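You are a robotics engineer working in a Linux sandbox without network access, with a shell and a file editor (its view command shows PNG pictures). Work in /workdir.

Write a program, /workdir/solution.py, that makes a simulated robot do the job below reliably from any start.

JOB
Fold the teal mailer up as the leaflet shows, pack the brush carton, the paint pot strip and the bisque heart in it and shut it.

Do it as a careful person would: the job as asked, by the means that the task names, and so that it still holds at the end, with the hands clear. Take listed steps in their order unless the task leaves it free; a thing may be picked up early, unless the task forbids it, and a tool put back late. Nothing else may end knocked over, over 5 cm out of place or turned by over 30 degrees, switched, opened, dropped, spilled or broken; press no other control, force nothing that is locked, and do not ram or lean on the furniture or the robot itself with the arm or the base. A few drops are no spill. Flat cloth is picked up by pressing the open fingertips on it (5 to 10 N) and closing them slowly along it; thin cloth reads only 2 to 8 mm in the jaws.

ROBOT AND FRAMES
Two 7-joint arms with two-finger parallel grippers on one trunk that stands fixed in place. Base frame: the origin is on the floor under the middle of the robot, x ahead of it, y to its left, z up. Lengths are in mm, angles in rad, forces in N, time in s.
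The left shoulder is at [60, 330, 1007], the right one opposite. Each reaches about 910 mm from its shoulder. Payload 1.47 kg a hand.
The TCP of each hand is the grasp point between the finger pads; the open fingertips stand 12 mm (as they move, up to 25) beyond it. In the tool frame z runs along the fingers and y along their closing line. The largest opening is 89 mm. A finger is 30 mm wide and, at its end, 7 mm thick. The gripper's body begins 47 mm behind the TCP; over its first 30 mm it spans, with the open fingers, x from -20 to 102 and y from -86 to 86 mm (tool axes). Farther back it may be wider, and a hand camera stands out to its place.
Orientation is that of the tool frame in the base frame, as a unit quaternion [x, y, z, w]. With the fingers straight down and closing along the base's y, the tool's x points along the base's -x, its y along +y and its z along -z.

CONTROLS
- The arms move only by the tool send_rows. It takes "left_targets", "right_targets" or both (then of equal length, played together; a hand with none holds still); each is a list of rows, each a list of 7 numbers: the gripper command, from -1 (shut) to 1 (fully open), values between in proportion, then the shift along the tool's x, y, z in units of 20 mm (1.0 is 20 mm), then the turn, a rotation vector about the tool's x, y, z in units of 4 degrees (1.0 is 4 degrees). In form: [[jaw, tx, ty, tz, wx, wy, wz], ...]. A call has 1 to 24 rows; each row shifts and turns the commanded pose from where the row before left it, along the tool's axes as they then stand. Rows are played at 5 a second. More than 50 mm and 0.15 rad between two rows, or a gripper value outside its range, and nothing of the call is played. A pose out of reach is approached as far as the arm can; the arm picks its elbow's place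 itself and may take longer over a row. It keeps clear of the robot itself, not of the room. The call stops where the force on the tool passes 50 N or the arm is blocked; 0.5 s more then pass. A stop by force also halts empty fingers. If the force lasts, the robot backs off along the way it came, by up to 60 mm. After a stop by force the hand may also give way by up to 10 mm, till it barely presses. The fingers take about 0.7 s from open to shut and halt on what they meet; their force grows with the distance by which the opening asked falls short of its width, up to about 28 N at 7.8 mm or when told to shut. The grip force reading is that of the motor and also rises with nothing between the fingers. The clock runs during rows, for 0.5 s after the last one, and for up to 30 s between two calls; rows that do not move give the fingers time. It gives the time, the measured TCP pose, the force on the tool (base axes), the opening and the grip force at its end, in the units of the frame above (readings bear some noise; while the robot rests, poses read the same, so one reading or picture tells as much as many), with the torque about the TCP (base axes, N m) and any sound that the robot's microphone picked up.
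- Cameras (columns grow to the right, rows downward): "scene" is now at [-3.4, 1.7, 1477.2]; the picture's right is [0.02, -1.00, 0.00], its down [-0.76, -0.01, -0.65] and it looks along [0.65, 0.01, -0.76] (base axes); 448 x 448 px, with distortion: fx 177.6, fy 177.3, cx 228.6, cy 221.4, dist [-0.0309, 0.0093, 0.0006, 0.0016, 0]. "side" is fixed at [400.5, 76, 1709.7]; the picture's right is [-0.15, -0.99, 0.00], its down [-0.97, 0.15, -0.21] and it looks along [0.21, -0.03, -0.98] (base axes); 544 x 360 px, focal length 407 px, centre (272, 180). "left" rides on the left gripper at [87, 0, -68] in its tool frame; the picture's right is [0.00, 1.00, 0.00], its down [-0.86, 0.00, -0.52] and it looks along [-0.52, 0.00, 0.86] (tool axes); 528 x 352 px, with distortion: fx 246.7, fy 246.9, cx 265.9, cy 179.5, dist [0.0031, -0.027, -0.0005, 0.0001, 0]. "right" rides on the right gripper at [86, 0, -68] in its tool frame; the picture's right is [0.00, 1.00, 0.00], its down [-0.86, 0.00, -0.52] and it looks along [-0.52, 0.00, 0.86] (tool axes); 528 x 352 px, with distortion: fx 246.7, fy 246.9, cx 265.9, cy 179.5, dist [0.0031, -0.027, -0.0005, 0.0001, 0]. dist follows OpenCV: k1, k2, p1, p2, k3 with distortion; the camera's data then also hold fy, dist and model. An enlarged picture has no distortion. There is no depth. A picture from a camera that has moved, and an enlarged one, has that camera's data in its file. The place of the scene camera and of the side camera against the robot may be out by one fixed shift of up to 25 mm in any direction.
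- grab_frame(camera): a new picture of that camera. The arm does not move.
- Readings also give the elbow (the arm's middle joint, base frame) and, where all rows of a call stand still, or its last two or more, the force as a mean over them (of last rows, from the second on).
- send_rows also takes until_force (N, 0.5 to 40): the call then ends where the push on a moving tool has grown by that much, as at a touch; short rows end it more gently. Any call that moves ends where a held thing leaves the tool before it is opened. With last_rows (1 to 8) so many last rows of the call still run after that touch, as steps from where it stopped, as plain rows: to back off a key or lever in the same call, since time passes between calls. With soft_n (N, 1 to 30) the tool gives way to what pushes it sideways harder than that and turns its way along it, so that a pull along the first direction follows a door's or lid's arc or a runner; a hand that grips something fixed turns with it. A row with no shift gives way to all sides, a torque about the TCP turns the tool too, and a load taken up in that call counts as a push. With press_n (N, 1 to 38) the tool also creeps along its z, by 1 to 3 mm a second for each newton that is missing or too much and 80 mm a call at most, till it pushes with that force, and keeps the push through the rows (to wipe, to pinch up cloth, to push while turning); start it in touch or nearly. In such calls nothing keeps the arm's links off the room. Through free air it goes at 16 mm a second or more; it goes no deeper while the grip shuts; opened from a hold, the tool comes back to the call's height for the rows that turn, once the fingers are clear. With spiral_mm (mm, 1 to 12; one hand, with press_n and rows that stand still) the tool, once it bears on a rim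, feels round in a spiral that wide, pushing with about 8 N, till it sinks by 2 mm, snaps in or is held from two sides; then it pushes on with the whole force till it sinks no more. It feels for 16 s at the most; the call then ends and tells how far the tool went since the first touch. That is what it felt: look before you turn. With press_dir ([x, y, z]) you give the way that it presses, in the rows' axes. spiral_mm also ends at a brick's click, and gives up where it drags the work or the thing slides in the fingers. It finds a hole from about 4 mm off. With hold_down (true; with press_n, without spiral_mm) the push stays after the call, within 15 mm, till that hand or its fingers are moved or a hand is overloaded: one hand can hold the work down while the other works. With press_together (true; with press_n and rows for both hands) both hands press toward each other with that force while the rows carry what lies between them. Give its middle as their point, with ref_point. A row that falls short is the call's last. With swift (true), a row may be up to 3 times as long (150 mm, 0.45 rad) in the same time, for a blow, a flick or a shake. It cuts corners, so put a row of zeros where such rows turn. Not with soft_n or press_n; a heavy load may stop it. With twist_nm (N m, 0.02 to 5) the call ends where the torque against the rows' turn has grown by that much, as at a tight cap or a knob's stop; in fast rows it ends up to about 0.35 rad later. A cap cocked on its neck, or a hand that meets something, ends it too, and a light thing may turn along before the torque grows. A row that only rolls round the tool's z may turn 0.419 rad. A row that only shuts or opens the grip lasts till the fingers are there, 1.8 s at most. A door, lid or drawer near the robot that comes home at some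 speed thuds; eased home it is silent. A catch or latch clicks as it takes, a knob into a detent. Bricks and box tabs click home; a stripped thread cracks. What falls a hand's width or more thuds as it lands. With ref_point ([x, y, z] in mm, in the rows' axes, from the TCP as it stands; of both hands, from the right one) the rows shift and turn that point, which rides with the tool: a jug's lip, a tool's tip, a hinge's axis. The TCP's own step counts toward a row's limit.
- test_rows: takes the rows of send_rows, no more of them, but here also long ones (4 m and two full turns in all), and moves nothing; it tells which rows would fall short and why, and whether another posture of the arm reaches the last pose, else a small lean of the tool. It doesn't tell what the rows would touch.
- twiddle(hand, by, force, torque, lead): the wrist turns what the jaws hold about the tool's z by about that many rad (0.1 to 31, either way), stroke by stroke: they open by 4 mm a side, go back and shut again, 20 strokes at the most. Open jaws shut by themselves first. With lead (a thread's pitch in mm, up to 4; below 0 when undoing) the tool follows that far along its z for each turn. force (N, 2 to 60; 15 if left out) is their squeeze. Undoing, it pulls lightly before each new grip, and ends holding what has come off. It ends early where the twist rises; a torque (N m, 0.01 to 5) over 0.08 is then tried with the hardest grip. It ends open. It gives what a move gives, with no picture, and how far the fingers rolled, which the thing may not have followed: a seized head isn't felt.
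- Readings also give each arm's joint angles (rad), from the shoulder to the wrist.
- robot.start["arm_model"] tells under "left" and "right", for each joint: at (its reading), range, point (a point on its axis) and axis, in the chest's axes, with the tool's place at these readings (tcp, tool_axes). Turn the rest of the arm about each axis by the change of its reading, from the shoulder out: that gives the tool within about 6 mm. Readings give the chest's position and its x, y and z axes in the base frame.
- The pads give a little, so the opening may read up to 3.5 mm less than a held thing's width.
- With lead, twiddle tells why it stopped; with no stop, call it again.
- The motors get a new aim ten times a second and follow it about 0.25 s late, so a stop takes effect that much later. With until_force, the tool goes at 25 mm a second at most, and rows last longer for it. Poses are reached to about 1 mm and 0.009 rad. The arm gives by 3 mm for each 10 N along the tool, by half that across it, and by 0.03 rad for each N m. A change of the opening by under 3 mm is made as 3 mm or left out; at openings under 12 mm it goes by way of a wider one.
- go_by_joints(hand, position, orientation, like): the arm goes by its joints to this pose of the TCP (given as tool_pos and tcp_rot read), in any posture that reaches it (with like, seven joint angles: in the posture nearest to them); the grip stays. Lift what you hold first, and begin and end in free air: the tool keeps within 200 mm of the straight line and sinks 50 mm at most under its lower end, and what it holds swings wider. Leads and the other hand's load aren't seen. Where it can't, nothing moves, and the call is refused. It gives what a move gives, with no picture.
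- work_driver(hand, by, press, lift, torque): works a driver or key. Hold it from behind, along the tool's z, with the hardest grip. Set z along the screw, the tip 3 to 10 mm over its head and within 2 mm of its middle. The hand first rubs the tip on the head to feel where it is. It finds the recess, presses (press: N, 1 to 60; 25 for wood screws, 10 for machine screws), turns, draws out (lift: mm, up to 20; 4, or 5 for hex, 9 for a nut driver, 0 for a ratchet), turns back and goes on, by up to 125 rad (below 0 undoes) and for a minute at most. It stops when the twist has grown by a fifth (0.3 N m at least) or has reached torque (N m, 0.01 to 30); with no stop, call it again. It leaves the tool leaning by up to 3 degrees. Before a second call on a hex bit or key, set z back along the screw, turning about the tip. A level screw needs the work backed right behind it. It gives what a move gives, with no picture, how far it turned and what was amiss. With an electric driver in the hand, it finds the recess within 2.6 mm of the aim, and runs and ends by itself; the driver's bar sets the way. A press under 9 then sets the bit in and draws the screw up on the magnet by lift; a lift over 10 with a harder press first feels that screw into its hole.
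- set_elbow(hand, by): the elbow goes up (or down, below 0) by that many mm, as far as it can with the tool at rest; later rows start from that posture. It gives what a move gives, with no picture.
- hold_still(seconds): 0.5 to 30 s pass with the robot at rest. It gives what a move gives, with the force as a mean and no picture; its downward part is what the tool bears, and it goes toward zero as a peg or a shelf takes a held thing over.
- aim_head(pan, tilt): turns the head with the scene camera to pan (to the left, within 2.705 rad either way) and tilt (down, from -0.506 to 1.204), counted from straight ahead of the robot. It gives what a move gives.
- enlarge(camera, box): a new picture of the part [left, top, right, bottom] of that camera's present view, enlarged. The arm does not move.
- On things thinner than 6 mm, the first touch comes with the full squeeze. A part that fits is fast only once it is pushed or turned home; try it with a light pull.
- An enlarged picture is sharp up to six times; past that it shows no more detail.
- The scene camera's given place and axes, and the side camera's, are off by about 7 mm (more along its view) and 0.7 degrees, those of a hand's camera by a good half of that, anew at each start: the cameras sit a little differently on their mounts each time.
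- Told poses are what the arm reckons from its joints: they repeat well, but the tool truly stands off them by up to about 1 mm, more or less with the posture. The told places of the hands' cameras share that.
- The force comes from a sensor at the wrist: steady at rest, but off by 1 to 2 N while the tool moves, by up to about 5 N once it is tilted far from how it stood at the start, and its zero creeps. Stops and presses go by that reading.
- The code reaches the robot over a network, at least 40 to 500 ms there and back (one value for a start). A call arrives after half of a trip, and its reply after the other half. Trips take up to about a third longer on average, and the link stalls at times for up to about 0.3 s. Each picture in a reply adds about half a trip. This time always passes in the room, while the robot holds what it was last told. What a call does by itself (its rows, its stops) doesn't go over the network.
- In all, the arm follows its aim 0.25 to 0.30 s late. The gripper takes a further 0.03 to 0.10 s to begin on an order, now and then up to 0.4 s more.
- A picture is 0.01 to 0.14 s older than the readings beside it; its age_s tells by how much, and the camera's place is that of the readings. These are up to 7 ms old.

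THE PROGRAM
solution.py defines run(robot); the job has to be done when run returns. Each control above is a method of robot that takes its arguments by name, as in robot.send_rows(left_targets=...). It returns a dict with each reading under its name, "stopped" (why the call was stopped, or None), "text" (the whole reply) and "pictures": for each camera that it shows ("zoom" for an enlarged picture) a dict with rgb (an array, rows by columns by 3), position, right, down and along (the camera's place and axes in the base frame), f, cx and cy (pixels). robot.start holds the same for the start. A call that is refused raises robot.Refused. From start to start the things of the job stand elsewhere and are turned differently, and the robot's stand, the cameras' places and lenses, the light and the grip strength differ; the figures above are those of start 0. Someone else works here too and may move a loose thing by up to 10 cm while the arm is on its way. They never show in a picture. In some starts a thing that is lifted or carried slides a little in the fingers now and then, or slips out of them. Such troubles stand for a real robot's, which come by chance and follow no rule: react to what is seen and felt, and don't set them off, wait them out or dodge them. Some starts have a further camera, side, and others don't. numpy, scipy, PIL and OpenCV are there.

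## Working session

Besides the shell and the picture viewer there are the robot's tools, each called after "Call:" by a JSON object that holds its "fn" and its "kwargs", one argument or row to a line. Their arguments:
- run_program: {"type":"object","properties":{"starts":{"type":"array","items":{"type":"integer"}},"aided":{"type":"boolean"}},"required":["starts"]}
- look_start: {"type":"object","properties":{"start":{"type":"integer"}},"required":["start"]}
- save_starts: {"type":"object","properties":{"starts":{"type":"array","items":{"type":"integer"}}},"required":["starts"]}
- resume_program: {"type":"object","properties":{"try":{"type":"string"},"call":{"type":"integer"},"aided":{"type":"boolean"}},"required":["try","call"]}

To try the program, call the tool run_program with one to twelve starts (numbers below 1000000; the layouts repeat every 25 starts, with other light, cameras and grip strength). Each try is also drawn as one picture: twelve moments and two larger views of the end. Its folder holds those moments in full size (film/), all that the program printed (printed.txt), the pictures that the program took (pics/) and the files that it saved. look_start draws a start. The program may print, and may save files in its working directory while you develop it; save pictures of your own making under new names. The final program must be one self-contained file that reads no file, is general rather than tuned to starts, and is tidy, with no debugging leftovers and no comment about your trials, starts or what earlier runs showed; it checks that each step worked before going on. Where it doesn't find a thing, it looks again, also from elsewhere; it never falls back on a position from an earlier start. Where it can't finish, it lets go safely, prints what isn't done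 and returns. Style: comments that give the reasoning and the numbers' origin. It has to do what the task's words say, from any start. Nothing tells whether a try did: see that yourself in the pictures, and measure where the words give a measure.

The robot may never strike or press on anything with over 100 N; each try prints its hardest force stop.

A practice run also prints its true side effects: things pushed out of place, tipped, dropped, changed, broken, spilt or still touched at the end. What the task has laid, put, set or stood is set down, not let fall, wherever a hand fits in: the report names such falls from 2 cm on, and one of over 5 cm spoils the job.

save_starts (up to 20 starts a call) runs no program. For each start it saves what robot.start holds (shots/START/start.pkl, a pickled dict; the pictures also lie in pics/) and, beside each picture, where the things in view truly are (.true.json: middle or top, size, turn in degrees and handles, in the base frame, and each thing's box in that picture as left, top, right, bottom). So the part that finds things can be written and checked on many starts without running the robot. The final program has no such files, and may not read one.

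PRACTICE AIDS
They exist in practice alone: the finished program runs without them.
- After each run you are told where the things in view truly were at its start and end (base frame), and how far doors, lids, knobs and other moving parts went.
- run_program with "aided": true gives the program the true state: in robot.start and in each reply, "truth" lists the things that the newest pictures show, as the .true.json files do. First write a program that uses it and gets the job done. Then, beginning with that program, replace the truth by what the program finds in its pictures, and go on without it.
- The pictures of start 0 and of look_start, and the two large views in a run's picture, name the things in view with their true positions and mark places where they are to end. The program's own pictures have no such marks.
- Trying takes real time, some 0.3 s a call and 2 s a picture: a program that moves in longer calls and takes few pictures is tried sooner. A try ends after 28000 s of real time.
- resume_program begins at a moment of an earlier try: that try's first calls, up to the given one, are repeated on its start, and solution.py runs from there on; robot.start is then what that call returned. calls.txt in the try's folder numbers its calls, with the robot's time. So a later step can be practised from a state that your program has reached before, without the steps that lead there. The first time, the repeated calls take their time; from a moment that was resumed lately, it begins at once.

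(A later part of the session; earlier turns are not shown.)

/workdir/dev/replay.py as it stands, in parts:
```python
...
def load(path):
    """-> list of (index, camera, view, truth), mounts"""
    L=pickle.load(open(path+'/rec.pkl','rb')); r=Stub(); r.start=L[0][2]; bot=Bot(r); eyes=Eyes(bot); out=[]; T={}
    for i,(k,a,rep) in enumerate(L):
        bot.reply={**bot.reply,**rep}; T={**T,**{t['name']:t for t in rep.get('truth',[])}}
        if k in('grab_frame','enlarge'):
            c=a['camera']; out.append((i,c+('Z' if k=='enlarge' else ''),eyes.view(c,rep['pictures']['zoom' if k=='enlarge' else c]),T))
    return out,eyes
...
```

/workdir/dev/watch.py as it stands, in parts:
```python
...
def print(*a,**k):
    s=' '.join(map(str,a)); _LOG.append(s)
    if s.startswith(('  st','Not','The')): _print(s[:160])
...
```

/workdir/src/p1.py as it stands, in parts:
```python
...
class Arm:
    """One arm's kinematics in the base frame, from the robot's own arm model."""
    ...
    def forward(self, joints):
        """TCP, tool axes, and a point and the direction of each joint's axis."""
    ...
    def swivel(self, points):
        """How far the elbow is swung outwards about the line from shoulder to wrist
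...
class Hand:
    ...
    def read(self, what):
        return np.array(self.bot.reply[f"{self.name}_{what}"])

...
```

View /workdir/runs/051_start3/film.png

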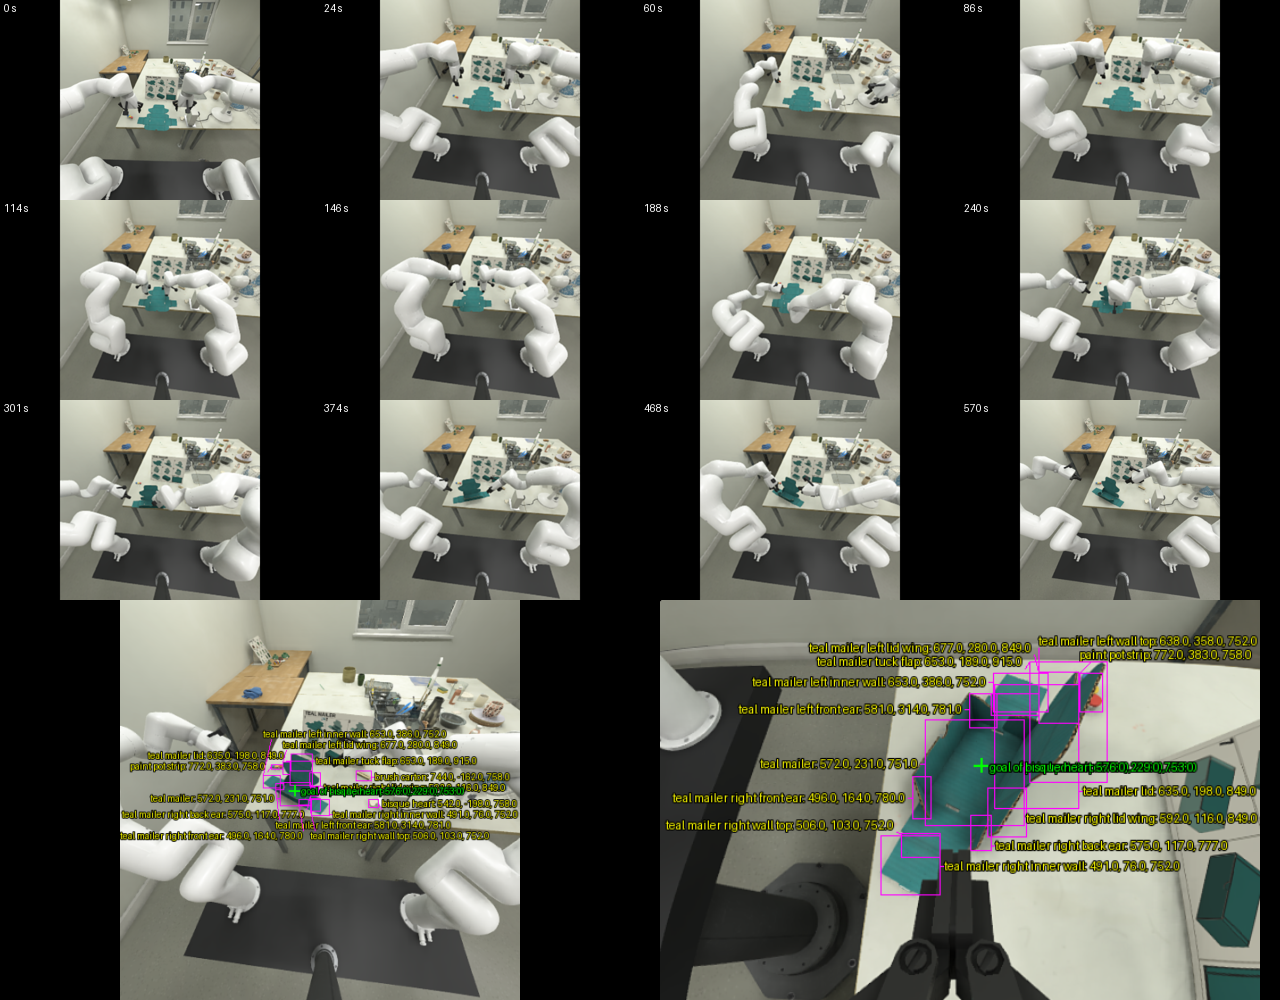

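```bash
cd /workdir; cat > dev/ld.py <<'E'
for p in '1234567': exec(compile(open(f'/workdir/src/p{p}.py').read(),f'p{p}','exec'))
import pickle,glob
np.set_printoptions(suppress=True,linewidth=200)
def rec(name):
    L=pickle.load(open(f'/workdir/runs/{name}/rec.pkl','rb')); calls=[x for x in L if x[0]!='look']; return L,calls
E
cat > /tmp/t3.py <<'E'
exec(open('/workdir/dev/ld.py').read())
L,C=rec('051_start3'); arm=Arm(C[0][2],'right')
for i in range(238,247):
    k,a,r=C[i]
    if 'right_joint angles' in r:
        j=np.array(r['right_joint angles']); t,_,P,A=arm.forward(j); print(i,k,j.round(2),'sw',round(arm.swivel(P)[0]),np.round(r['right_tool_pos']),r['right_force'])
print(P.round(),A.round(2)); print(C[245][2]['text'][:600])
E
python3 /tmp/t3.py; ls runs/051_start3/film; python3 - <<'E'
import json,glob
T=json.load(open(glob.glob('/workdir/shots/3/pics/*scene*.true.json')[0]))
T=T if isinstance(T,list) else T.get('things',T)
for t in T: print({k:v for k,v in t.items() if k in('name','centre','size','top')}) if 'mailer' not in t['name'] else None
E
```

```text
238 send_rows [-0.5   0.71  1.08  2.02  0.28  0.43 -1.46] sw 35 [548.  20. 877.] [-0.4, -0.4, 0.0]
239 go_by_joints [-0.62  0.83  1.23  2.26  0.16  0.04 -1.31] sw 44 [520.  34. 872.] [-0.3, -0.6, -0.1]
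240 go_by_joints [-0.59  0.97  1.24  2.42  0.04 -0.37 -1.2 ] sw 52 [492.  49. 865.] [-0.3, -0.3, -0.2]
241 go_by_joints [-0.48  1.13  1.16  2.5  -0.1  -0.75 -1.1 ] sw 59 [465.  64. 858.] [-0.4, -0.5, 0.2]
242 send_rows [-0.48  1.13  1.16  2.5  -0.1  -0.75 -1.1 ] sw 59 [465.  64. 858.] [-0.4, -0.6, 0.1]
243 send_rows [-0.35  1.31  1.03  2.34 -0.2  -0.78 -1.14] sw 64 [476.  86. 798.] [-0.2, -0.5, 0.2]
244 send_rows [-0.14  1.39  1.03  2.24 -0.12 -0.89 -1.18] sw 67 [446. 142. 780.] [-0.2, -0.4, 0.1]
245 send_rows [-0.18  1.38  1.01  2.13 -0.17 -0.75 -1.14] sw 65 [497. 134. 776.] [-0.5, -2.5, 1.0]
246 send_rows [-0.43  1.24  1.04  2.46 -0.21 -0.81 -1.12] sw 63 [460.  61. 810.] [-0.4, -0.5, 0.1]
[[  60. -330. 1007.]
 [  60. -330. 1007.]
 [ 313. -444. 1101.]
 [ 339. -407. 1076.]
 [ 291. -124.  873.]
 [ 291. -124.  873.]
 [ 398.  -63.  867.]] [[ 0.    0.    1.  ]
 [ 0.41  0.91  0.  ]
 [ 0.86 -0.39  0.32]
 [-0.04  0.58  0.82]
 [-0.35  0.76 -0.55]
 [-0.23  0.5   0.83]
 [ 0.41  0.83 -0.38]]
time: 413.0
left_tool_pos: [545.0, 285.1, 789.6]
left_tcp_rot: [0.824, 0.516, -0.196, 0.125]
left_force: [-2.0, 1.3, 4.0]
left_wrist_torque: [0.14, -0.08, 0.07]
left_grip_width: 2.7
left_gripper_force: 22.4
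left_joint angles: [-0.97, 0.81, 1.014, 1.951, -0.307, 0.965, 1.279]
left_elbow: [226.9, 495.8, 1189.1]
right_tool_pos: [497.3, 134.5, 775.7]
right_tcp_rot: [0.708, 0.436, 0.473, -0.292]
right_force: [-0.5, -2.5, 1.0]
right_wrist_torque: [-0.03, 0.03, -0.01]
right_grip_width: 0.0
right_gripper_force: 22.9
right_joint angles: [-0.185, 1.382, 1.012, 2.131, -0.166, -0.749, -1.141]
right_elbow:
00_0s.png
01_24s.png
02_60s.png
03_86s.png
04_114s.png
05_146s.png
06_188s.png
07_240s.png
08_301s.png
09_374s.png
10_468s.png
11_570s.png
{'name': 'brush carton', 'centre': [744.0, -162.0, 758.0], 'size': [85.0, 28.0, 16.0]}
{'name': 'paint pot strip', 'centre': [551.0, 357.0, 758.0], 'size': [76.0, 24.0, 16.0]}
{'name': 'bisque heart', 'centre': [542.0, -198.0, 758.0], 'size': [49.0, 45.0, 16.0]}
{'name': 'drying fan plug', 'centre': [515.0, -322.0, 865.0], 'size': [36.0, 40.0, 43.0]}
```

```bash
cd /workdir && ls && wc -l src/*.py && cat src/p1.py
```

```text
__pycache__
all.sh
allfake.sh
body.py
build.sh
chk.py
dev
dry.py
lib0.py
lib1.py
mk.sh
model.py
mont.py
pics
pr.sh
runs
scan.py
shots
solution.py
src
start0
steps.py
steps_047.py
t1.py
t2.py
t3.py
t4.py
t5.py
t6.py
v
vis.py
  417 src/p1.py
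  327 src/p2.py
   82 src/p3.py
  156 src/p4.py
  448 src/p5.py
  334 src/p6.py
  201 src/p7.py
 1965 total
"""Fold the teal mailer, pack the three things in it and shut it.

The order is the leaflet's: back and front wall up, ears in, side walls up and
rolled over till their tabs latch, (pack,) wings and tuck flap in, lid shut.
Every step is followed by a look: a jointed model of the mailer is fitted to the
pictures, which gives its place for the next step and the angle of each crease.

Lengths are in mm, angles in degrees, forces in N. The box frame has its origin
on the table under the middle of the mailer's floor, X towards the lid, Y to the
left. Each hand takes its poses in its own version of that frame, which is
mirrored in Y for the right hand, so one routine serves both sides.
"""
import itertools
import re
from collections import namedtuple
from contextlib import suppress
from functools import cache, partial

import cv2
import numpy as np
from scipy import ndimage
from scipy.spatial import cKDTree
from scipy.spatial.transform import Rotation


class Failed(Exception):
    """A step did not work."""


# ------------------------------------------------------------------- geometry

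X, Y, Z = np.eye(3)

# A hand's pose. x, y, z: the middle between the fingertips. spin: the bearing of
# the camera's side, not wrapped, since the wrist only turns from about 165 to 500.
# lx, ly: the lean of the gripper's body from upright towards +X and +Y.
# w: the opening. None keeps a value as it is.
Pose = namedtuple("Pose", "x y z spin lx ly w", defaults=[None] * 7)

OPEN = 88.8  # the jaws' widest opening


def unit(vector):
    return np.asarray(vector, float) / np.linalg.norm(vector)


def rotation(axis, degrees=1.0):
    """Matrix of the turn by degrees * |axis| about the axis."""
    return cv2.Rodrigues(np.radians(degrees) * np.asarray(axis, float))[0]


def cos_sin(degrees):
    return np.cos(np.radians(degrees)), np.sin(np.radians(degrees))


def wrap(degrees, period=360):
    return (degrees + period / 2) % period - period / 2


def tool_axes(spin, lx, ly):
    camera_side = np.array([*cos_sin(spin), 0])
    return rotation([-ly, lx, 0]) @ np.column_stack([camera_side, np.cross(-Z, camera_side), -Z])


def attitude(axes, near):
    """The inverse of tool_axes, with the spin that lies nearest to `near`."""
    up = -axes[:, 2]
    lx, ly = up[:2] / max(np.hypot(*up[:2]), 1e-9) * np.degrees(np.arccos(min(up[2], 1)))
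    camera_side = rotation([ly, -lx, 0]) @ axes[:, 0]
    return near + wrap(np.degrees(np.arctan2(camera_side[1], camera_side[0])) - near), lx, ly


def tip_length(w):
    """From the TCP to the fingertips. The fingers swing on 55 mm links, which
    makes this 12 mm when they are open and 25 mm when they are shut."""
    return np.sqrt(55 ** 2 - (w / 2 - 8.9) ** 2) - 29.8


def tool_place(pose):
    """TCP and tool axes of a pose."""
    axes = tool_axes(*pose[3:6])
    return np.array(pose[:3]) - axes[:, 2] * tip_length(pose[6]), axes


def swung(pose, point, axis, degrees):
    """The pose, carried round a hinge."""
    turn = rotation(axis, degrees)
    tip = point + turn @ (np.array(pose[:3]) - point)
    return Pose(*tip, *attitude(turn @ tool_axes(*pose[3:6]), pose[3]), pose[6])


def opened(pose, w):
    """The pose with another opening, and the TCP left where it is."""
    tcp, axes = tool_place(pose)
    return Pose(*(tcp + axes[:, 2] * tip_length(w)), *pose[3:6], w)


def backed(pose, mm):
    """The pose, drawn back along the fingers."""
    return Pose(*(pose[:3] - mm * tool_axes(*pose[3:6])[:, 2]), *pose[3:])


def mirrored(pose, side):
    x, y, z, spin, lx, ly, w = pose
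    return Pose(x, y, z, spin, lx, ly, w) if side > 0 else Pose(x, -y, z, 360 - spin, lx, -ly, w)


class Frame(namedtuple("Frame", "x y z yaw")):
    """A level frame, given by its origin and heading in the base frame."""

    def to_base(self, points):
        return np.asarray(points, float) @ rotation(Z, self.yaw).T + self[:3]

    def to_local(self, points):
        return (np.asarray(points, float) - self[:3]) @ rotation(Z, self.yaw)

    def pose_to_base(self, pose):
        lean = rotation(Z, self.yaw)[:2, :2] @ pose[4:6]
        return Pose(*self.to_base(pose[:3]), pose[3] + self.yaw, *lean, pose[6])

    def pose_to_local(self, pose):
        lean = rotation(Z, -self.yaw)[:2, :2] @ pose[4:6]
        return Pose(*self.to_local(pose[:3]), pose[3] - self.yaw, *lean, pose[6])


# --------------------------------------------------------------- arms and hands

FLY_HEIGHT = 250  # for moves by joints: 50 mm over the upright lid and the socket post
EASY_SWIVEL = 35  # the elbow's swivel that leaves the most room to the joints' limits


class Arm:
    """One arm's kinematics in the base frame, from the robot's own arm model."""

    SHOULDER, ELBOW, WRIST = 0, 3, 5  # the joints whose points are these places

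    def __init__(self, start, name):
        model, chest = start["arm_model"][name], np.array(start["chest axes"])
        self.at = np.array(model["at"])
        self.low, self.high = np.array(model["range"]).T
        self.points = model["point"] @ chest + start["chest position"]
        self.axes = model["axis"] @ chest
        self.tcp = model["tcp"] @ chest + start["chest position"]
        self.tool = (model["tool_axes"] @ chest).T
        self.shoulder = self.points[self.SHOULDER]

    def forward(self, joints):
        """TCP, tool axes, and a point and the direction of each joint's axis."""
        turn, shift, points, axes = np.eye(3), np.zeros(3), [], []
        for point, axis, angle in zip(self.points, self.axes, np.degrees(joints - self.at)):
            points.append(turn @ point + shift)
            axes.append(turn @ axis)
            turn = turn @ rotation(axis, angle)
            shift = points[-1] - turn @ point
        return turn @ self.tcp + shift, turn @ self.tool, np.array(points), np.array(axes)

    def swivel(self, points):
        """How far the elbow is swung outwards about the line from shoulder to wrist
        (0 is straight up), and that angle's gradient by the elbow's place, in rad/mm."""
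        line = unit(points[self.WRIST] - self.shoulder)
        across = unit(np.cross(Z, line))
        up, out = np.cross(line, across), across * np.sign(self.shoulder[1])
        a, b = (points[self.ELBOW] - self.shoulder) @ np.array([out, up]).T
        return np.degrees(np.arctan2(a, b)), (b * out - a * up) / (a * a + b * b)

    def solve(self, joints, pose, swivel=None):
        """The joint angles nearest to `joints` that give a base-frame pose, and a swivel if one is
        asked for (Newton's method). None where the pose is out of reach."""
        goal, goal_axes = tool_place(pose)
        joints = np.array(joints, float)
        for _ in range(40):
            tcp, tool, points, axes = self.forward(joints)
            error = np.r_[(goal - tcp) / 300, Rotation.from_matrix(goal_axes @ tool.T).as_rotvec()]
            slope = np.vstack([np.cross(axes, tcp - points).T / 300, axes.T])
            if swivel is not None:
                angle, gradient = self.swivel(points)
                elbow = np.cross(axes[:3], points[self.ELBOW] - points[:3]) @ gradient
                error, slope = np.r_[error, np.radians(swivel - angle)], np.vstack([slope, np.r_[elbow, 0, 0, 0, 0]])
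            if np.abs(error).max() < 2e-3:
                return joints
            step = np.linalg.solve(slope.T @ slope + 1e-4 * np.eye(7), slope.T @ error)
            joints += step * min(1, 0.2 / np.abs(step).max())
        return None

    def posture(self, pose, swivel):
        """The everyday posture for a pose: neither shoulder nor wrist flipped over.
        None if out of reach or within 0.15 rad of a joint's limit."""
        roll = np.radians(mirrored(pose, np.sign(self.shoulder[1])).spin - 330)  # the last joint's middle
        for bend in (1.2, -0.6)[:1 + (np.hypot(pose.lx, pose.ly) > 40)]:  # a flat tool may bend the wrist back
            joints = self.solve([-0.8, 0.7, 1.1, 1.7, -0.4, bend, roll], pose, swivel)
            if (joints is not None and joints[1] > 0 and abs(joints[4]) < 2
                    and np.minimum(joints - self.low, self.high - joints).min() > 0.15):
                return joints
        return None


class Hand:
    """One gripper. It takes and tells poses in its own version of bot.frame."""

    def __init__(self, bot, name):
        self.bot, self.name = bot, name
        self.side = 1 if name == "left" else -1
        self.arm = Arm(bot.reply, name)
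        self.holds = None  # what it is meant to have in its jaws
        self.presses = False  # whether it holds the mailer down
        self.aim = Pose(spin=180, w=OPEN)  # the commanded pose, in the base frame
        self.sync()

    def read(self, what):
        return np.array(self.bot.reply[f"{self.name}_{what}"])

    @property
    def width(self):
        return float(self.read("grip_width"))

    @property
    def other(self):
        return self.bot.right if self.side > 0 else self.bot.left

    def to_own(self, pose):
        return mirrored(self.bot.frame.pose_to_local(pose), self.side)

    def to_base(self, pose, after=None):
        """An own pose in the base frame; its gaps are filled from `after`, or the present aim."""
        kept = self.to_own(after or self.aim)
        pose = [old if new is None else new for new, old in zip(pose, kept)]
        return self.bot.frame.pose_to_base(mirrored(pose, self.side))

    def measured(self, w):
        """The measured pose in the base frame, for an opening w."""
        axes = Rotation.from_quat(self.read("tcp_rot")).as_matrix()
        return Pose(*(self.read("tool_pos") + axes[:, 2] * tip_length(w)), *attitude(axes, self.aim.spin), w)

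    @property
    def pose(self):
        return self.to_own(self.aim)

    @property
    def true_pose(self):
        return self.to_own(self.measured(self.width))

    def sync(self):
        self.aim = self.measured(self.aim.w)

    def go(self, *way, **options):
        return self.bot.move({self: way}, **options)

    def jump(self, joints, aim):
        """Go by joints to a base-frame pose."""
        tcp, axes = tool_place(aim)
        self.bot.call("go_by_joints", hand=self.name, position=tcp.tolist(),
                      orientation=Rotation.from_matrix(axes).as_quat().tolist(), like=joints.tolist())
        self.aim = aim

    def fly(self, pose, swivel=EASY_SWIVEL):
        """Go by joints, in the everyday posture, to a high pose, or as near to it as is in easy reach."""
        aim = self.to_base(pose)
        for _ in range(30):
            joints = self.arm.posture(aim, swivel)
            if joints is not None and joints[Arm.ELBOW] > 0.95:  # the elbow stays well bent
                return self.jump(joints, aim)
            x, y = aim[:2] + 15 * unit(self.arm.shoulder[:2] - aim[:2])
            aim = aim._replace(x=x, y=y)
        raise Failed(f"the {self.name} hand cannot get over its work")

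    def steer(self, swivel, pose=Pose()):
        """Go straight to a pose in free air, or stay, and end in the everyday posture with that swivel.
        Rows let the elbow drift, and some strokes need it in a certain place to keep off the joints'
        limits. A move by joints bows out by 25 mm for 0.55 rad, so this goes in shorter steps."""
        goal = self.to_base(pose)
        start, end = self.read("joint angles"), self.arm.posture(goal, swivel)
        if end is not None and np.abs(end - start).max() > 0.1:
            count = int(np.abs(end - start)[:6].max() / 0.5) + 2
            poses = np.linspace(self.aim, goal._replace(w=self.aim.w), count)
            for joints, between in zip(np.linspace(start, end, count)[1:], map(Pose._make, poses[1:])):
                joints = self.arm.solve(joints, between)
                if joints is not None:
                    self.jump(joints, between)
        self.go(self.to_own(goal))

    def press_on(self, pose, force=28):
        """Come down on the pose from above and keep pressing there while the other hand works."""
        self.go(pose._replace(z=pose.z + 12))
        self.go(Pose(z=pose.z - 12), step=3, until_force=15)
        down = tool_axes(*self.aim[3:6]).T @ -Z
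        self.bot.call("send_rows", **{self.name + "_targets": [row(self.aim, self.aim)] * 5},
                      press_n=force, press_dir=down.tolist(), hold_down=True)
        self.sync()
        self.presses = True

    def lift_off(self):
        """End a press. The arm's aim lies some 20 mm below the tool then, so it must rise by more."""
        self.presses = False
        self.go(Pose(z=self.pose.z + 34), step=12)
        self.sync()

    def set_down(self):
        """Lower the thing in the jaws till it stands, and open them by 5 mm a side."""
        self.go(Pose(z=-4), step=2.5, until_force=4)
        self.holds = None
        self.go(opened(self.pose, min(OPEN, self.width + 10)), step=OPEN)

    def balls(self):
        """Balls (x, y, z, radius) that cover the arm and the gripper as they stand."""
        tcp, axes = tool_place(self.measured(self.width))
        points = self.arm.forward(self.read("joint angles"))[2]
        chain = [points[Arm.SHOULDER], points[Arm.ELBOW], points[Arm.WRIST], tcp - 250 * axes[:, 2]]
        links = np.vstack([np.linspace(a, b, 7) for a, b in zip(chain, chain[1:])])
        gripper = gripper_balls(self.width)
        return np.vstack([np.c_[links, np.full(len(links), 85)],
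                          np.c_[gripper[:, :3] @ axes.T + tcp, gripper[:, 3]]])


@cache
def gripper_balls(w):
    """Balls that cover the gripper, in the tool frame. Its sizes are those of the robot's
    description: fingers 30 wide, knuckles out to 86, the body from 47 behind the TCP."""
    tip, knuckle = tip_length(w), 45 + 27 * np.sin(np.pi / 2 * w / OPEN)
    balls = [(0, y, z, 46) for y in (-26, 26) for z in range(-95, -160, -25)]  # body
    balls += [(0, 0, z, 54) for z in range(-175, -280, -25)]  # wrist
    balls += [(88, 0, -68, 28), (108, 0, -100, 36), (72, 0, -135, 32)]  # camera and its bracket
    for s in (1, -1):
        base = (0, s * (w / 2 + 8), tip - 52, 22)
        balls += [(x, s * (w / 2 + 6), z, 15) for x in (-7, 7) for z in np.linspace(tip - 5, tip - 45, 5)]
        balls += list(np.linspace(base, (0, s * knuckle, -62, 24), 3)) + [(0, s * 35, -65, 32)]
    return np.array(balls, float)


def row(start, end):
    """The row of send_rows that leads from one base-frame pose to the next."""
    (p0, axes0), (p1, axes1) = tool_place(start), tool_place(end)
    turn = np.degrees(Rotation.from_matrix(axes0.T @ axes1).as_rotvec())
    return np.r_[np.clip(2 * end[6] / OPEN - 1, -1, 1), axes0.T @ (p1 - p0) / 20, turn / 4].tolist()


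class Bot:
    """The robot: its latest readings, its two hands and the frame that they work in."""

    def __init__(self, robot):
        self.robot, self.reply = robot, robot.start
        self.frame = Frame(0, 0, 0, 0)
        self.left, self.right = Hand(self, "left"), Hand(self, "right")
        self.hands = (self.left, self.right)
        self.clicks = 0

    def call(self, control, **arguments):
        try:
            reply = getattr(self.robot, control)(**arguments)
        except self.robot.Refused as refusal:
            raise Failed(f"the robot refused {control}: {refusal}") from refusal
        self.reply = {**self.reply, **reply}  # pictures come without readings
        self.clicks += bool(re.search("heard.*click", reply["text"]))
        return reply

    def wait(self, seconds):
        self.call("hold_still", seconds=seconds)

    def both(self, *way, **options):
        """Both hands go the same way, as mirror images."""
        return self.move({hand: way for hand in self.hands}, **options)

    def move(self, ways, step=35, turn=8, **options):
        """Take hands through their lists of poses, side by side, by at most `step` mm and `turn`
        degrees a row. Tells whether a touch that was asked for (until_force) ended the move."""
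        goals = {hand: [hand.aim] for hand in ways}
        for poses in itertools.zip_longest(*ways.values(), fillvalue=Pose()):
            for hand, pose in zip(ways, poses):
                goals[hand].append(hand.to_base(pose, after=goals[hand][-1]))
        legs = np.array(list(goals.values()), float).swapaxes(0, 1)[1:]  # leg, hand, pose
        for _ in range(6):
            stop, legs = self.play(list(ways), legs, step, turn, options)
            if not stop:
                return False
            if "as was asked" in stop:
                return True
            # Card that slides through the open jaws is reported like a lost grip; that is no fault.
            if "left the tool" not in stop or any(hand.holds for hand in ways):
                break
        raise Failed(stop)

    def sweep(self, frame, hands, **options):
        """Move the frame to a new place, with hands riding on it."""
        count = int(abs(frame.yaw - self.frame.yaw) / 5) + 1  # arcs, not chords, or two hands would squeeze
        frames = [Frame(*between) for between in np.linspace(self.frame, frame, count + 1)[1:]]
        self.move({hand: [hand.to_own(between.pose_to_base(mirrored(hand.pose, hand.side))) for between in frames]
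                   for hand in hands}, **options)
        self.frame = frame

    def play(self, hands, legs, step, turn, options):
        """Send the rows for the legs. Gives the reason of a stop, if any, and the legs left."""
        track, leg_of_row = [np.array([hand.aim for hand in hands])], []
        for number, leg in enumerate(legs):
            need = max(max(np.linalg.norm(d[:3]) / step, abs(d[6]) / max(step, 3),
                           (abs(d[3]) + np.hypot(*d[4:6])) / turn) for d in leg - track[-1])
            count = max(1, int(np.ceil(need - 1e-6)))
            track += list(np.linspace(track[-1], leg, count + 1)[1:])
            leg_of_row += [number] * count
        for first in range(0, len(leg_of_row), 24):  # a call takes 24 rows at most
            part = np.array(track[first:first + 25]).swapaxes(0, 1)
            rows = {hand.name + "_targets": list(map(row, poses, poses[1:])) for hand, poses in zip(hands, part)}
            stop = self.call("send_rows", **rows, **options)["stopped"]
            if stop:
                found = re.search(r"row (\d+)", stop)
                done = min(int(found[1]) if found else 1, part.shape[1] - 1)
                for hand, poses in zip(hands, part):
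                    hand.aim = Pose(*poses[done])
                    hand.sync()  # a stop makes the measured pose the commanded one
                return stop, legs[leg_of_row[first + done - 1]:]
            for hand, poses in zip(hands, part):
                hand.aim = Pose(*poses[-1])
        for hand in hands:
            miss = np.linalg.norm(tool_place(hand.aim)[0] - hand.read("tool_pos"))
            if miss > 1.5 and np.linalg.norm(hand.read("force")) < 2 and "press_n" not in options:
                hand.sync()  # nothing pushes it aside, so this is where the arm's own aim lies
                if miss > 30:
                    raise Failed(f"the {hand.name} hand fell {miss:.0f} mm short")
        return None, legs[:0]
```

```bash
cd /workdir && cat src/p5.py
```

```text
# -------------------------------------------------------------- the job's state

# A free hand's places, out of the way, with its camera on the box.
BESIDE = Pose(-20, 190, 110, 270, 0, 45, 0)
HOME = Pose(-20, 200, FLY_HEIGHT, 270, 0, 55, 0)


class Job:
    """What is known of the scene, and the means to keep that up to date."""

    def __init__(self, robot):
        self.bot = Bot(robot)
        self.eyes = Eyes(self.bot)
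        self.left, self.right = self.hands = self.bot.hands
        self.box = self.table = None
        self.places = {}  # where the things lie that have been seen and aren't packed yet
        self.put_in, self.packed = set(), set()  # set down in the box; known to have stayed there
        self.latched = dict(left=False, right=False)

    def survey(self):
        views = [self.eyes.view(camera, self.bot.robot.start["pictures"][camera]) for camera in self.eyes.mounts]
        for _ in range(3):
            self.box = locate_blank(self.bot, self.eyes, views)
            views = calibrate(self.bot, self.eyes, self.box)
            if views:
                break
            self.eyes = Eyes(self.bot)
        else:
            raise Failed("the pictures of the mailer don't agree")
        self.bot.frame = frame_of(self.box)
        middle = np.array([np.mean(Table.X_RANGE), self.box["y"], self.box["z"]])
        found = {thing: find_thing(thing, views, middle, 480) for thing in THINGS}
        self.places = {thing: place for thing, place in found.items() if place}
        self.table = Table(views, self.box, self.places)

    def views(self, margin):
        corners = np.vstack(MAILER.surfaces(self.box)[0])
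        middle = (corners.min(0) + corners.max(0)) / 2
        views = [self.eyes.zoom(middle, np.linalg.norm(corners - middle, axis=1).max() + margin),
                 self.eyes.grab("left"), self.eyes.grab("right")]
        for view in views:
            self.table.blot(view)
        return views

    def look(self, expected=()):
        """Measure the box anew. `expected` holds the angles that the last step should have left."""
        self.box.update(expected)
        before, views = dict(self.box), self.views(margin=20)
        track(self.box, views, list(expected))
        if misfit(self.box, views) > 2.5:  # it was moved, or a crease is far from where it should be
            self.box.update(before)
            views = self.views(margin=130)
            relocate(self.box, views)
            track(self.box, views, [*expected, *(name for name in ("back", "front") if self.box[name] > 20)])
        self.bot.frame = frame_of(self.box)

    def stage(self, x, room, yaw):
        """A place for the box with that much room on its right. It stays at least 85 mm left of the
        robot's middle: further right, the right arm's wrist comes too near the trunk in low strokes."""
        return Frame(x, max(85, self.table.right + room), self.table.z, yaw)

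    def rest(self, hand):
        """A free hand goes beside the box, square to the robot; that is in reach however the box is turned."""
        if hand.pose.z < BESIDE.z - 20:
            hand.go(Pose(y=170, z=BESIDE.z))
        square = self.bot.frame._replace(yaw=0)
        hand.steer(EASY_SWIVEL, hand.to_own(square.pose_to_base(mirrored(BESIDE, hand.side))))

    def is_at(self, frame, along, across, turn):
        x, y, _ = frame.to_local(frame_of(self.box)[:3])
        return abs(x) < along and abs(y) < across and abs(wrap(self.box["yaw"] - frame.yaw)) < turn

    def retreat(self):
        """Let go, back out the way the fingers point and go home, as far as each of these can be done."""
        low = [hand for hand in self.hands if hand.true_pose.z < FLY_HEIGHT - 10]
        for hand in sorted(low, key=lambda hand: bool(hand.holds or hand.presses)):  # the holder last
            with suppress(Failed):
                if hand.presses:
                    hand.lift_off()
                hand.sync()
                if hand.holds in THINGS and hand.width > hand.aim.w + 2:
                    hand.set_down()
            with suppress(Failed):
                hand.holds = None
                if hand.width > hand.aim.w + 1:  # something is between the jaws
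                    hand.go(opened(hand.pose, min(OPEN, hand.width + 14)), step=OPEN)
                hand.go(backed(hand.pose, 90), step=15)
            with suppress(Failed):
                hand.go(Pose(z=max(hand.pose.z, FLY_HEIGHT)))
        self.go_home()

    def fly(self, pose, swivel=EASY_SWIVEL):
        for hand in sorted(self.hands, key=lambda hand: hand.pose.y):  # the one in the other's way first
            hand.fly(pose, swivel)
        self.bot.both(Pose())  # a move by joints leaves the jaws as they were

    def go_home(self):
        if self.box:
            self.bot.frame = frame_of(self.box)._replace(yaw=0)
            self.fly(HOME)
            self.bot.frame = frame_of(self.box)


# ---------------------------------------------------------- front and back wall

# The corners of the shut fingertips in the tool's axes, from their middle.
FINGERTIPS = np.array([(x * a, y * b, z) for a, b, z in ((15, 7, 0), (10, 15, -10)) for x in (-1, 1) for y in (-1, 1)])
# Card springs back to about 0.55 of the angle at which it was held for some seconds (0.5 after
# one second). So a crease that is to stand at 90 is folded to 150 or more and held there.
DWELL = 5


def pushing(hinge, flat, upright, angle, radius, spin, lx, ly):
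    """The pose in which the shut fingertips hold a panel at an angle, touching its outside at a
    radius from a point on its crease. The panel points along `flat` at 0 and `upright` at 90."""
    c, s = cos_sin(angle)
    normal = s * flat - c * upright
    foremost = (FINGERTIPS @ tool_axes(spin, lx, ly).T @ normal).min()
    return Pose(*(hinge + radius * (c * flat + s * upright) + (CARD / 2 - foremost) * normal), spin, lx, ly, 0)


def on_back(angle, radius, y, *attitude):
    return pushing(np.array([WALL_X, y, CARD / 2]), X, Z, angle, radius, *attitude)


def on_front(angle, radius, y, *attitude):
    return pushing(np.array([-WALL_X, y, CARD / 2]), -X, Z, angle, radius, *attitude)


def edge_stage(job):
    """The front wall overhangs by 42 mm, and the right hand has room to hold the floor."""
    return job.stage(job.table.front + 60, 410, 0)


def touch_down(hand):
    """Lower the fingertips till they touch, and give their height."""
    hand.go(Pose(z=-4), step=2, until_force=2)
    return hand.true_pose.z


# The V between a back ear and a wing; a fingertip on the table fits in it with 2 mm to spare.
NOTCH = Pose(106.5, 114, 8, 450, 0, 0, 0)


def drag_by_notches(job, goal):
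    """A fingertip in each notch cages the blank without squeezing it. Slowly, or they ride up on it."""
    job.bot.both(NOTCH._replace(z=60))
    for hand in job.hands:
        hand.steer(0)
    before = job.bot.frame
    job.look()
    if not job.is_at(before, 15, 15, 8):  # someone has moved it
        return
    job.bot.both(NOTCH)
    for hand in job.hands:
        if touch_down(hand) > 0.6 * CARD:  # on the card: try a little further out
            hand.go(Pose(z=NOTCH.z), Pose(y=NOTCH.y + 4))
            touch_down(hand)
        hand.go(Pose(z=hand.pose.z + 0.3))
    job.bot.sweep(goal, job.hands, step=3, turn=1.2)
    job.box.update(goal._asdict())
    job.bot.both(Pose(z=110))


def drag_by_pressing(job, goal):
    """Where the notches are out of reach, or the arms would cross, open fingertips pressed on the
    blank take it along. It slips by about a third, so this only brings it nearer."""
    start = frame_of(job.box)
    turn = np.clip(wrap(goal.yaw - start.yaw), -50, 50)
    middle = np.array([50, 0, 0])
    job.bot.frame = Frame(*start.to_base(middle), -turn / 2)
    job.bot.both(Pose(0, 100, 60, 450, 0, 0, 60), Pose(z=10))
    for hand in job.hands:
        touch_down(hand)
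    job.bot.sweep(Frame(*goal.to_base(middle), turn / 2), job.hands, step=4, turn=1.5, press_n=9)
    for hand in job.hands:
        hand.sync()
    job.bot.both(Pose(z=110))
    place = start.to_base(middle) * 0.3 + goal.to_base(middle) * 0.7
    yaw = start.yaw + 0.7 * turn
    job.box.update(Frame(*Frame(*place, yaw).to_base(-middle), yaw)._asdict())


def slide_to_edge(job):
    """Flat card can't be got hold of on a bare table, so the blank goes to the table's edge."""
    goal = edge_stage(job)
    if job.is_at(goal, 5, 20, 3):
        return
    job.bot.frame = frame_of(job.box)._replace(yaw=np.clip(wrap(job.box["yaw"]), -30, 30))
    job.fly(NOTCH._replace(x=70, y=170, z=FLY_HEIGHT), swivel=15)
    job.look()
    for _ in range(10):
        job.box["yaw"] = wrap(job.box["yaw"])
        job.bot.frame = frame_of(job.box)
        postures = [hand.arm.posture(hand.to_base(NOTCH._replace(z=110)), 0) for hand in job.hands]
        if abs(job.box["yaw"]) < 40 and all(joints is not None and joints[Arm.ELBOW] > 0.7 for joints in postures):
            drag_by_notches(job, goal)
        else:
            drag_by_pressing(job, goal)
        job.look()
        if job.is_at(goal, 5, 20, 3):
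            return
    raise Failed("the blank doesn't come to the table's edge")


# Leaning far forward, the right hand holds the floor down under the path of the lid.
BACK_HOLD = Pose(-18, 10, 22, 180, -58, 18, 0)


def lift_back_wall(job):
    """Pressing the overhang down rocks the lid up, and a finger slips under it. That finger then
    swings lid and back wall over together; the wall's crease has the longer lever and gives first."""
    left, right = job.hands
    flat = job.box["back"] < 15
    if flat:
        slide_to_edge(job)
    job.bot.move({left: [Pose(152, 170, 70, 270, 0, 45, 0)], right: [Pose(-107, 25, 40, 180, 0, 0, 0)]})
    left.steer(50)
    right.steer(25)
    if flat:
        right.go(Pose(z=6))
        right.go(Pose(z=-8), step=2)  # about 19 degrees of tilt
    left.go(Pose(152, 150, 24, 270, 0, 72))
    left.go(Pose(y=60))  # under the lid itself, for a wing would bend
    right.go(Pose(z=8), step=3)
    # The hand turns with the lid, so that the fingertip doesn't slide on it and drag the blank round.
    way = [on_back(angle, 107, 60, *attitude) for angle, *attitude in (
        (35, 248, 6, 83), (45, 240, 10, 83), (57, 228, 14, 81), (70, 217, 18, 77), (90, 205, 20, 72),
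        (105, 200, 20, 67), (120, 200, 18, 60), (140, 200, 14, 50))]
    left.go(way[0], step=8, turn=4)
    right.go(Pose(z=45), BACK_HOLD._replace(z=55))
    right.press_on(BACK_HOLD)
    left.go(*way[1:], step=12)
    job.bot.wait(0.7)
    left.go(*way[-2:0:-1], step=20)
    left.go(Pose(y=170), Pose(135, 170, 70, 360, 10, 35))
    job.look({"back": 64, "lid": 0})


def set_back_wall(job):
    """From behind, low on the wall itself so that the lid's crease stays straight, fold it far over."""
    left, right = job.hands
    if not right.presses:
        right.go(BACK_HOLD._replace(y=60, z=110), BACK_HOLD._replace(z=55))
        right.press_on(BACK_HOLD)
    left.go(Pose(135, 170, 70, 360, 10, 35, 0), Pose(118, 140, 42, 360, 22, 33), Pose(110, 40, 42))
    left.go(*(on_back(angle, radius, y, 360, lx, ly) for angle, radius, y, lx, ly in (
        (70, 50, 38, 22, 33), (95, 48, 35, 20, 30), (115, 46, 30, 12, 25), (135, 46, 25, 5, 20))), step=8)
    left.go(on_back(160, 46, 25, 360, 0, 20), step=4)  # the ears meet the side walls here, and the arm gives
    job.bot.wait(DWELL)
    left.go(*(on_back(angle, 46, 30, 360, lx, 25) for angle, lx in ((135, 5), (115, 12), (95, 20), (75, 23))), step=10)
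    left.go(Pose(95, 70, 70, 360, 15, 30), Pose(110, 200, 90))
    right.lift_off()
    job.bot.move({right: [Pose(-60, 20, 70, 180, -30, 10), Pose(-90, 70, 120, 180, -10, 0)],
                  left: [Pose(), Pose(60, 220, 100, 270, 0, 35)]})
    job.look({"back": 85, "lid": 0})


BEFORE_FRONT = Pose(-125, 30, 50, 360, -42, 10, 0)


def lift_front_wall(job):
    """The left hand holds the floor down; the right one comes up under the overhang."""
    left, right = job.hands
    job.bot.move({left: [Pose(60, 220, 100, 270, 0, 35, 0)], right: [Pose(-90, 70, 120, 180, -10, 0, 0)]})
    left.steer(55)
    right.steer(20)
    job.bot.move({left: [Pose(-5, 190, 100, 180, -5, 35), Pose(-5, 45, 50)],
                  right: [Pose(-120, 70, 120, 360, -10, 0), BEFORE_FRONT]})
    left.press_on(Pose(-5, 45, 12))
    right.go(Pose(-123, 30, -30), Pose(x=-98))
    # The radius shrinks as the wall rises, or its top edge would catch under the fingertips.
    way = [on_front(angle, radius, 30, 360, -44, 10) for angle, radius in (
        (-8, 51), (10, 50), (30, 48), (50, 44), (75, 39), (100, 38), (75, 39), (50, 42), (30, 44))]
    right.go(*way[:6], step=8)
    job.bot.wait(0.7)
    right.go(*way[6:], BEFORE_FRONT, step=15)
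    left.lift_off()
    job.look({"front": 50})


def set_front_wall(job):
    """With the holder moved back out of its way, the front wall is folded far over."""
    left, right = job.hands
    if left.pose.y > 100:
        job.bot.move({left: [Pose(0, 150, 100, 180, -5, 35, 0), Pose(5, 55, 60)],
                      right: [Pose(-120, 70, 120, 360, -10, 0, 0), BEFORE_FRONT]})
    left.press_on(Pose(22, 58, 12, 180, -12, 45))
    right.go(*(on_front(angle, radius, 20, 360, -44, 10) for angle, radius in (
        (45, 42), (70, 39), (95, 38), (115, 38), (135, 39))), step=8)
    right.go(on_front(154, 39, 20, 360, -44, 10), step=4)
    job.bot.wait(DWELL)
    right.go(*(on_front(angle, 38, 20, 360, -44, 10) for angle in (135, 115, 95, 75)), step=10)
    right.go(Pose(-100, 40, 90, 360, -30, 10))
    left.lift_off()
    left.go(Pose(0, 130, 100, 180, -5, 35))
    job.rest(left)
    job.look({"front": 80})


# ---------------------------------------------------------- ears and side walls

def take_box(job, hand):
    """Grip the front wall from above, leaning in its plane. That sets it upright, too."""
    if hand.other.holds:
        job.rest(hand)
        let_box_go(job, hand.other)
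        job.look()
    hand.steer(25 if hand is job.left else -5, Pose(-55, 55, 120, 450, 0, 27, 36))
    hand.go(Pose(x=-49, z=100))
    hand.go(Pose(-47, 28, 17))
    hand.go(Pose(w=0), step=10)
    if not 1 < hand.width < 6:
        raise Failed(f"the front wall is not in the jaws; they read {hand.width:.1f} mm")
    hand.holds = MAILER
    job.box["front"] = 90


def let_box_go(job, hand):
    hand.holds = None
    hand.go(Pose(w=30))
    hand.go(Pose(y=60, z=115), Pose(-65, 150, 130))
    job.rest(hand)


def bring_box(job, holder, goal):
    """The holder slides the box to a place and keeps it there."""
    if holder.holds and job.is_at(goal, 12, 12, 4):
        return
    if not holder.holds:
        take_box(job, holder)
    job.rest(holder.other)
    job.bot.sweep(goal, [holder], step=12, turn=4)
    job.box.update(goal._asdict())
    job.rest(holder.other)
    job.look()


def work_depth(job):
    """Well behind the table's edge, and far enough out for the wrists to lie low beside the box."""
    return max(job.table.front + 110, 570)


def side_stage(job, hand):
    """Where a hand works on its side of the box, lying nearly flat. That side is turned towards
    the robot, more so on the right, where the wrist has to pass in front of the post."""
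    return job.stage(work_depth(job), *((415, 20) if hand is job.left else (460, -26)))


# Nearly flat, camera up: the fingers' broad sides lie level and the gripper clears the table.
FLAT = (270, 0, 68)
LOW = Pose(-20, 145, 40, *FLAT, 0)
EAR_Z = 21  # half way up the part of an ear that has its full length


def come_low(job, hand):
    """Get ready for the ears on a hand's side, while the other hand holds the box."""
    bring_box(job, hand.other, side_stage(job, hand))
    if hand.pose.z > BESIDE.z / 2:
        job.rest(hand)
        hand.steer(60, LOW._replace(y=170, z=100))
    hand.go(LOW)


def fold_front_ear(job, hand):
    """A fingertip goes round the ear's crease and presses it back against the front wall."""
    come_low(job, hand)
    way = [pushing(np.array([-WALL_X - 1, EAR_Y, EAR_Z]), Y, X, angle, radius, *FLAT)
           for angle, radius in ((45, 30), (65, 29), (90, 23), (112, 22), (145, 32), (172, 36))]
    hand.go(Pose(-72, 135, EAR_Z), Pose(y=109))
    hand.go(Pose(x=-55), *way, step=8)
    job.bot.wait(2)
    hand.go(*way[-2:0:-1], step=15)
    hand.go(Pose(y=135), LOW)
    job.look({f"{hand.name} front ear": 90})


def fold_back_ear(job, hand):
    """Nothing holds the back wall, so the jaws open on the way: one finger stays behind the wall,
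    the other takes the ear round, and at last they pinch the two together."""
    come_low(job, hand)

    def jaws(inner, outer, y):
        return Pose((inner + outer) / 2, y, EAR_Z, *FLAT, outer - inner)

    hand.go(Pose(0, 140, 24), Pose(80, 134, EAR_Z), Pose(85, 109))
    hand.go(Pose(55, 109), Pose(32, 111), step=8)  # far out on the ear, or it wedges against the side wall
    hand.go(Pose(18, 102), Pose(14, 94), Pose(21, 93.5), step=8)
    # Keeping towards the wall lifts the ear's corner over the slot in the floor.
    hand.go(jaws(22, 59, 92), jaws(26, 59, 86), jaws(29, 58, 76), step=8)
    hand.go(jaws(32, 51, 68), jaws(34, 49, 54), step=8)
    hand.go(jaws(44, 44, 54), step=20)
    job.bot.wait(0.5)
    hand.go(jaws(33, 49, 54), step=20)
    hand.go(jaws(30, 49, 70), jaws(26, 49.5, 92), step=12)
    hand.go(Pose(y=134), Pose(w=0), LOW)
    job.look({f"{hand.name} back ear": 92})


# (Y, Z) of the inner and the outer fingertip while the inner wall is rolled over the ears.
# The outer one stays on the outer wall; the inner one keeps to the inner wall's outside.
ROLL = (((88, 92), (117, 51)), ((66, 91), (93, 50)), ((53, 78), (85.5, 46)), ((45, 60), (85, 42)),
        ((47, 43), (85, 36)), ((54, 28), (85, 28)), ((56, 19), (85.5, 19)), ((67, 19), (85, 19)))
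SIDE_X = -8  # a little forward of the middle, so that the gripper's body clears the lid


def fold_side_wall(job, hand):
    """Raise the side wall, roll it over the ears and press its tab into the slot."""
    holder, side = hand.other, hand.name
    bring_box(job, holder, side_stage(job, hand))
    held = holder.pose

    def under(angle, radius, lean):
        return pushing(np.array([SIDE_X, SIDE_Y, CARD / 2]), Y, Z, angle, radius, 180, 0, lean)

    def jaws(inner, outer):
        (y, z), (dy, dz) = np.add(inner, outer) / 2, np.subtract(outer, inner)
        return Pose(SIDE_X, y, z, 180, 0, np.degrees(np.arctan2(-dz, dy)), np.hypot(dy, dz))

    job.rest(hand)
    hand.steer(70 if hand is job.left else 35)
    hand.go(Pose(SIDE_X, 215, 100, 180, 0, 45, 0))
    hand.go(Pose(y=225, z=30, ly=52))
    holder.go(swung(held, SIDE_Y * Y, -X, 14), step=5, turn=3)  # lifts the flat wall's end by 68 mm
    hand.go(Pose(y=176, z=18), step=15)
    job.bot.move({holder: [held], hand: [under(25, 100, 52)]}, step=5, turn=2)
    hand.go(under(45, 98, 54), under(60, 96, 55), under(75, 95, 55), under(88, 94, 55), step=8)
    for fingertips in ROLL:
        hand.go(jaws(*fingertips), step=5, turn=4)
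    clicks = job.bot.clicks
    hand.go(Pose(y=80, w=0), step=30)
    job.bot.wait(0.5)
    # Pinched, the wall can't slide down. So the inner finger alone wipes it down, 3 mm into its way.
    inside = hand.true_pose.y - hand.width / 2
    hand.go(Pose(y=inside + 15, w=24), step=4)
    hand.go(Pose(z=9), step=2)
    hand.go(Pose(y=inside + 5), step=5)
    hand.go(Pose(z=78))
    hand.go(Pose(0, 79, 68, w=0))
    for force in (6, 10):  # on the wall's top, till the tab clicks
        hand.go(Pose(z=45), step=2, until_force=force)
    hand.go(Pose(x=-10, z=110), Pose(-20, 150, 130))
    job.rest(hand)
    job.latched[side] = job.bot.clicks > clicks
    job.box.update({f"{side} {part}": 90 for part in ("front ear", "back ear", "top", "inner")})
    job.look({f"{side} wall": 90})
```

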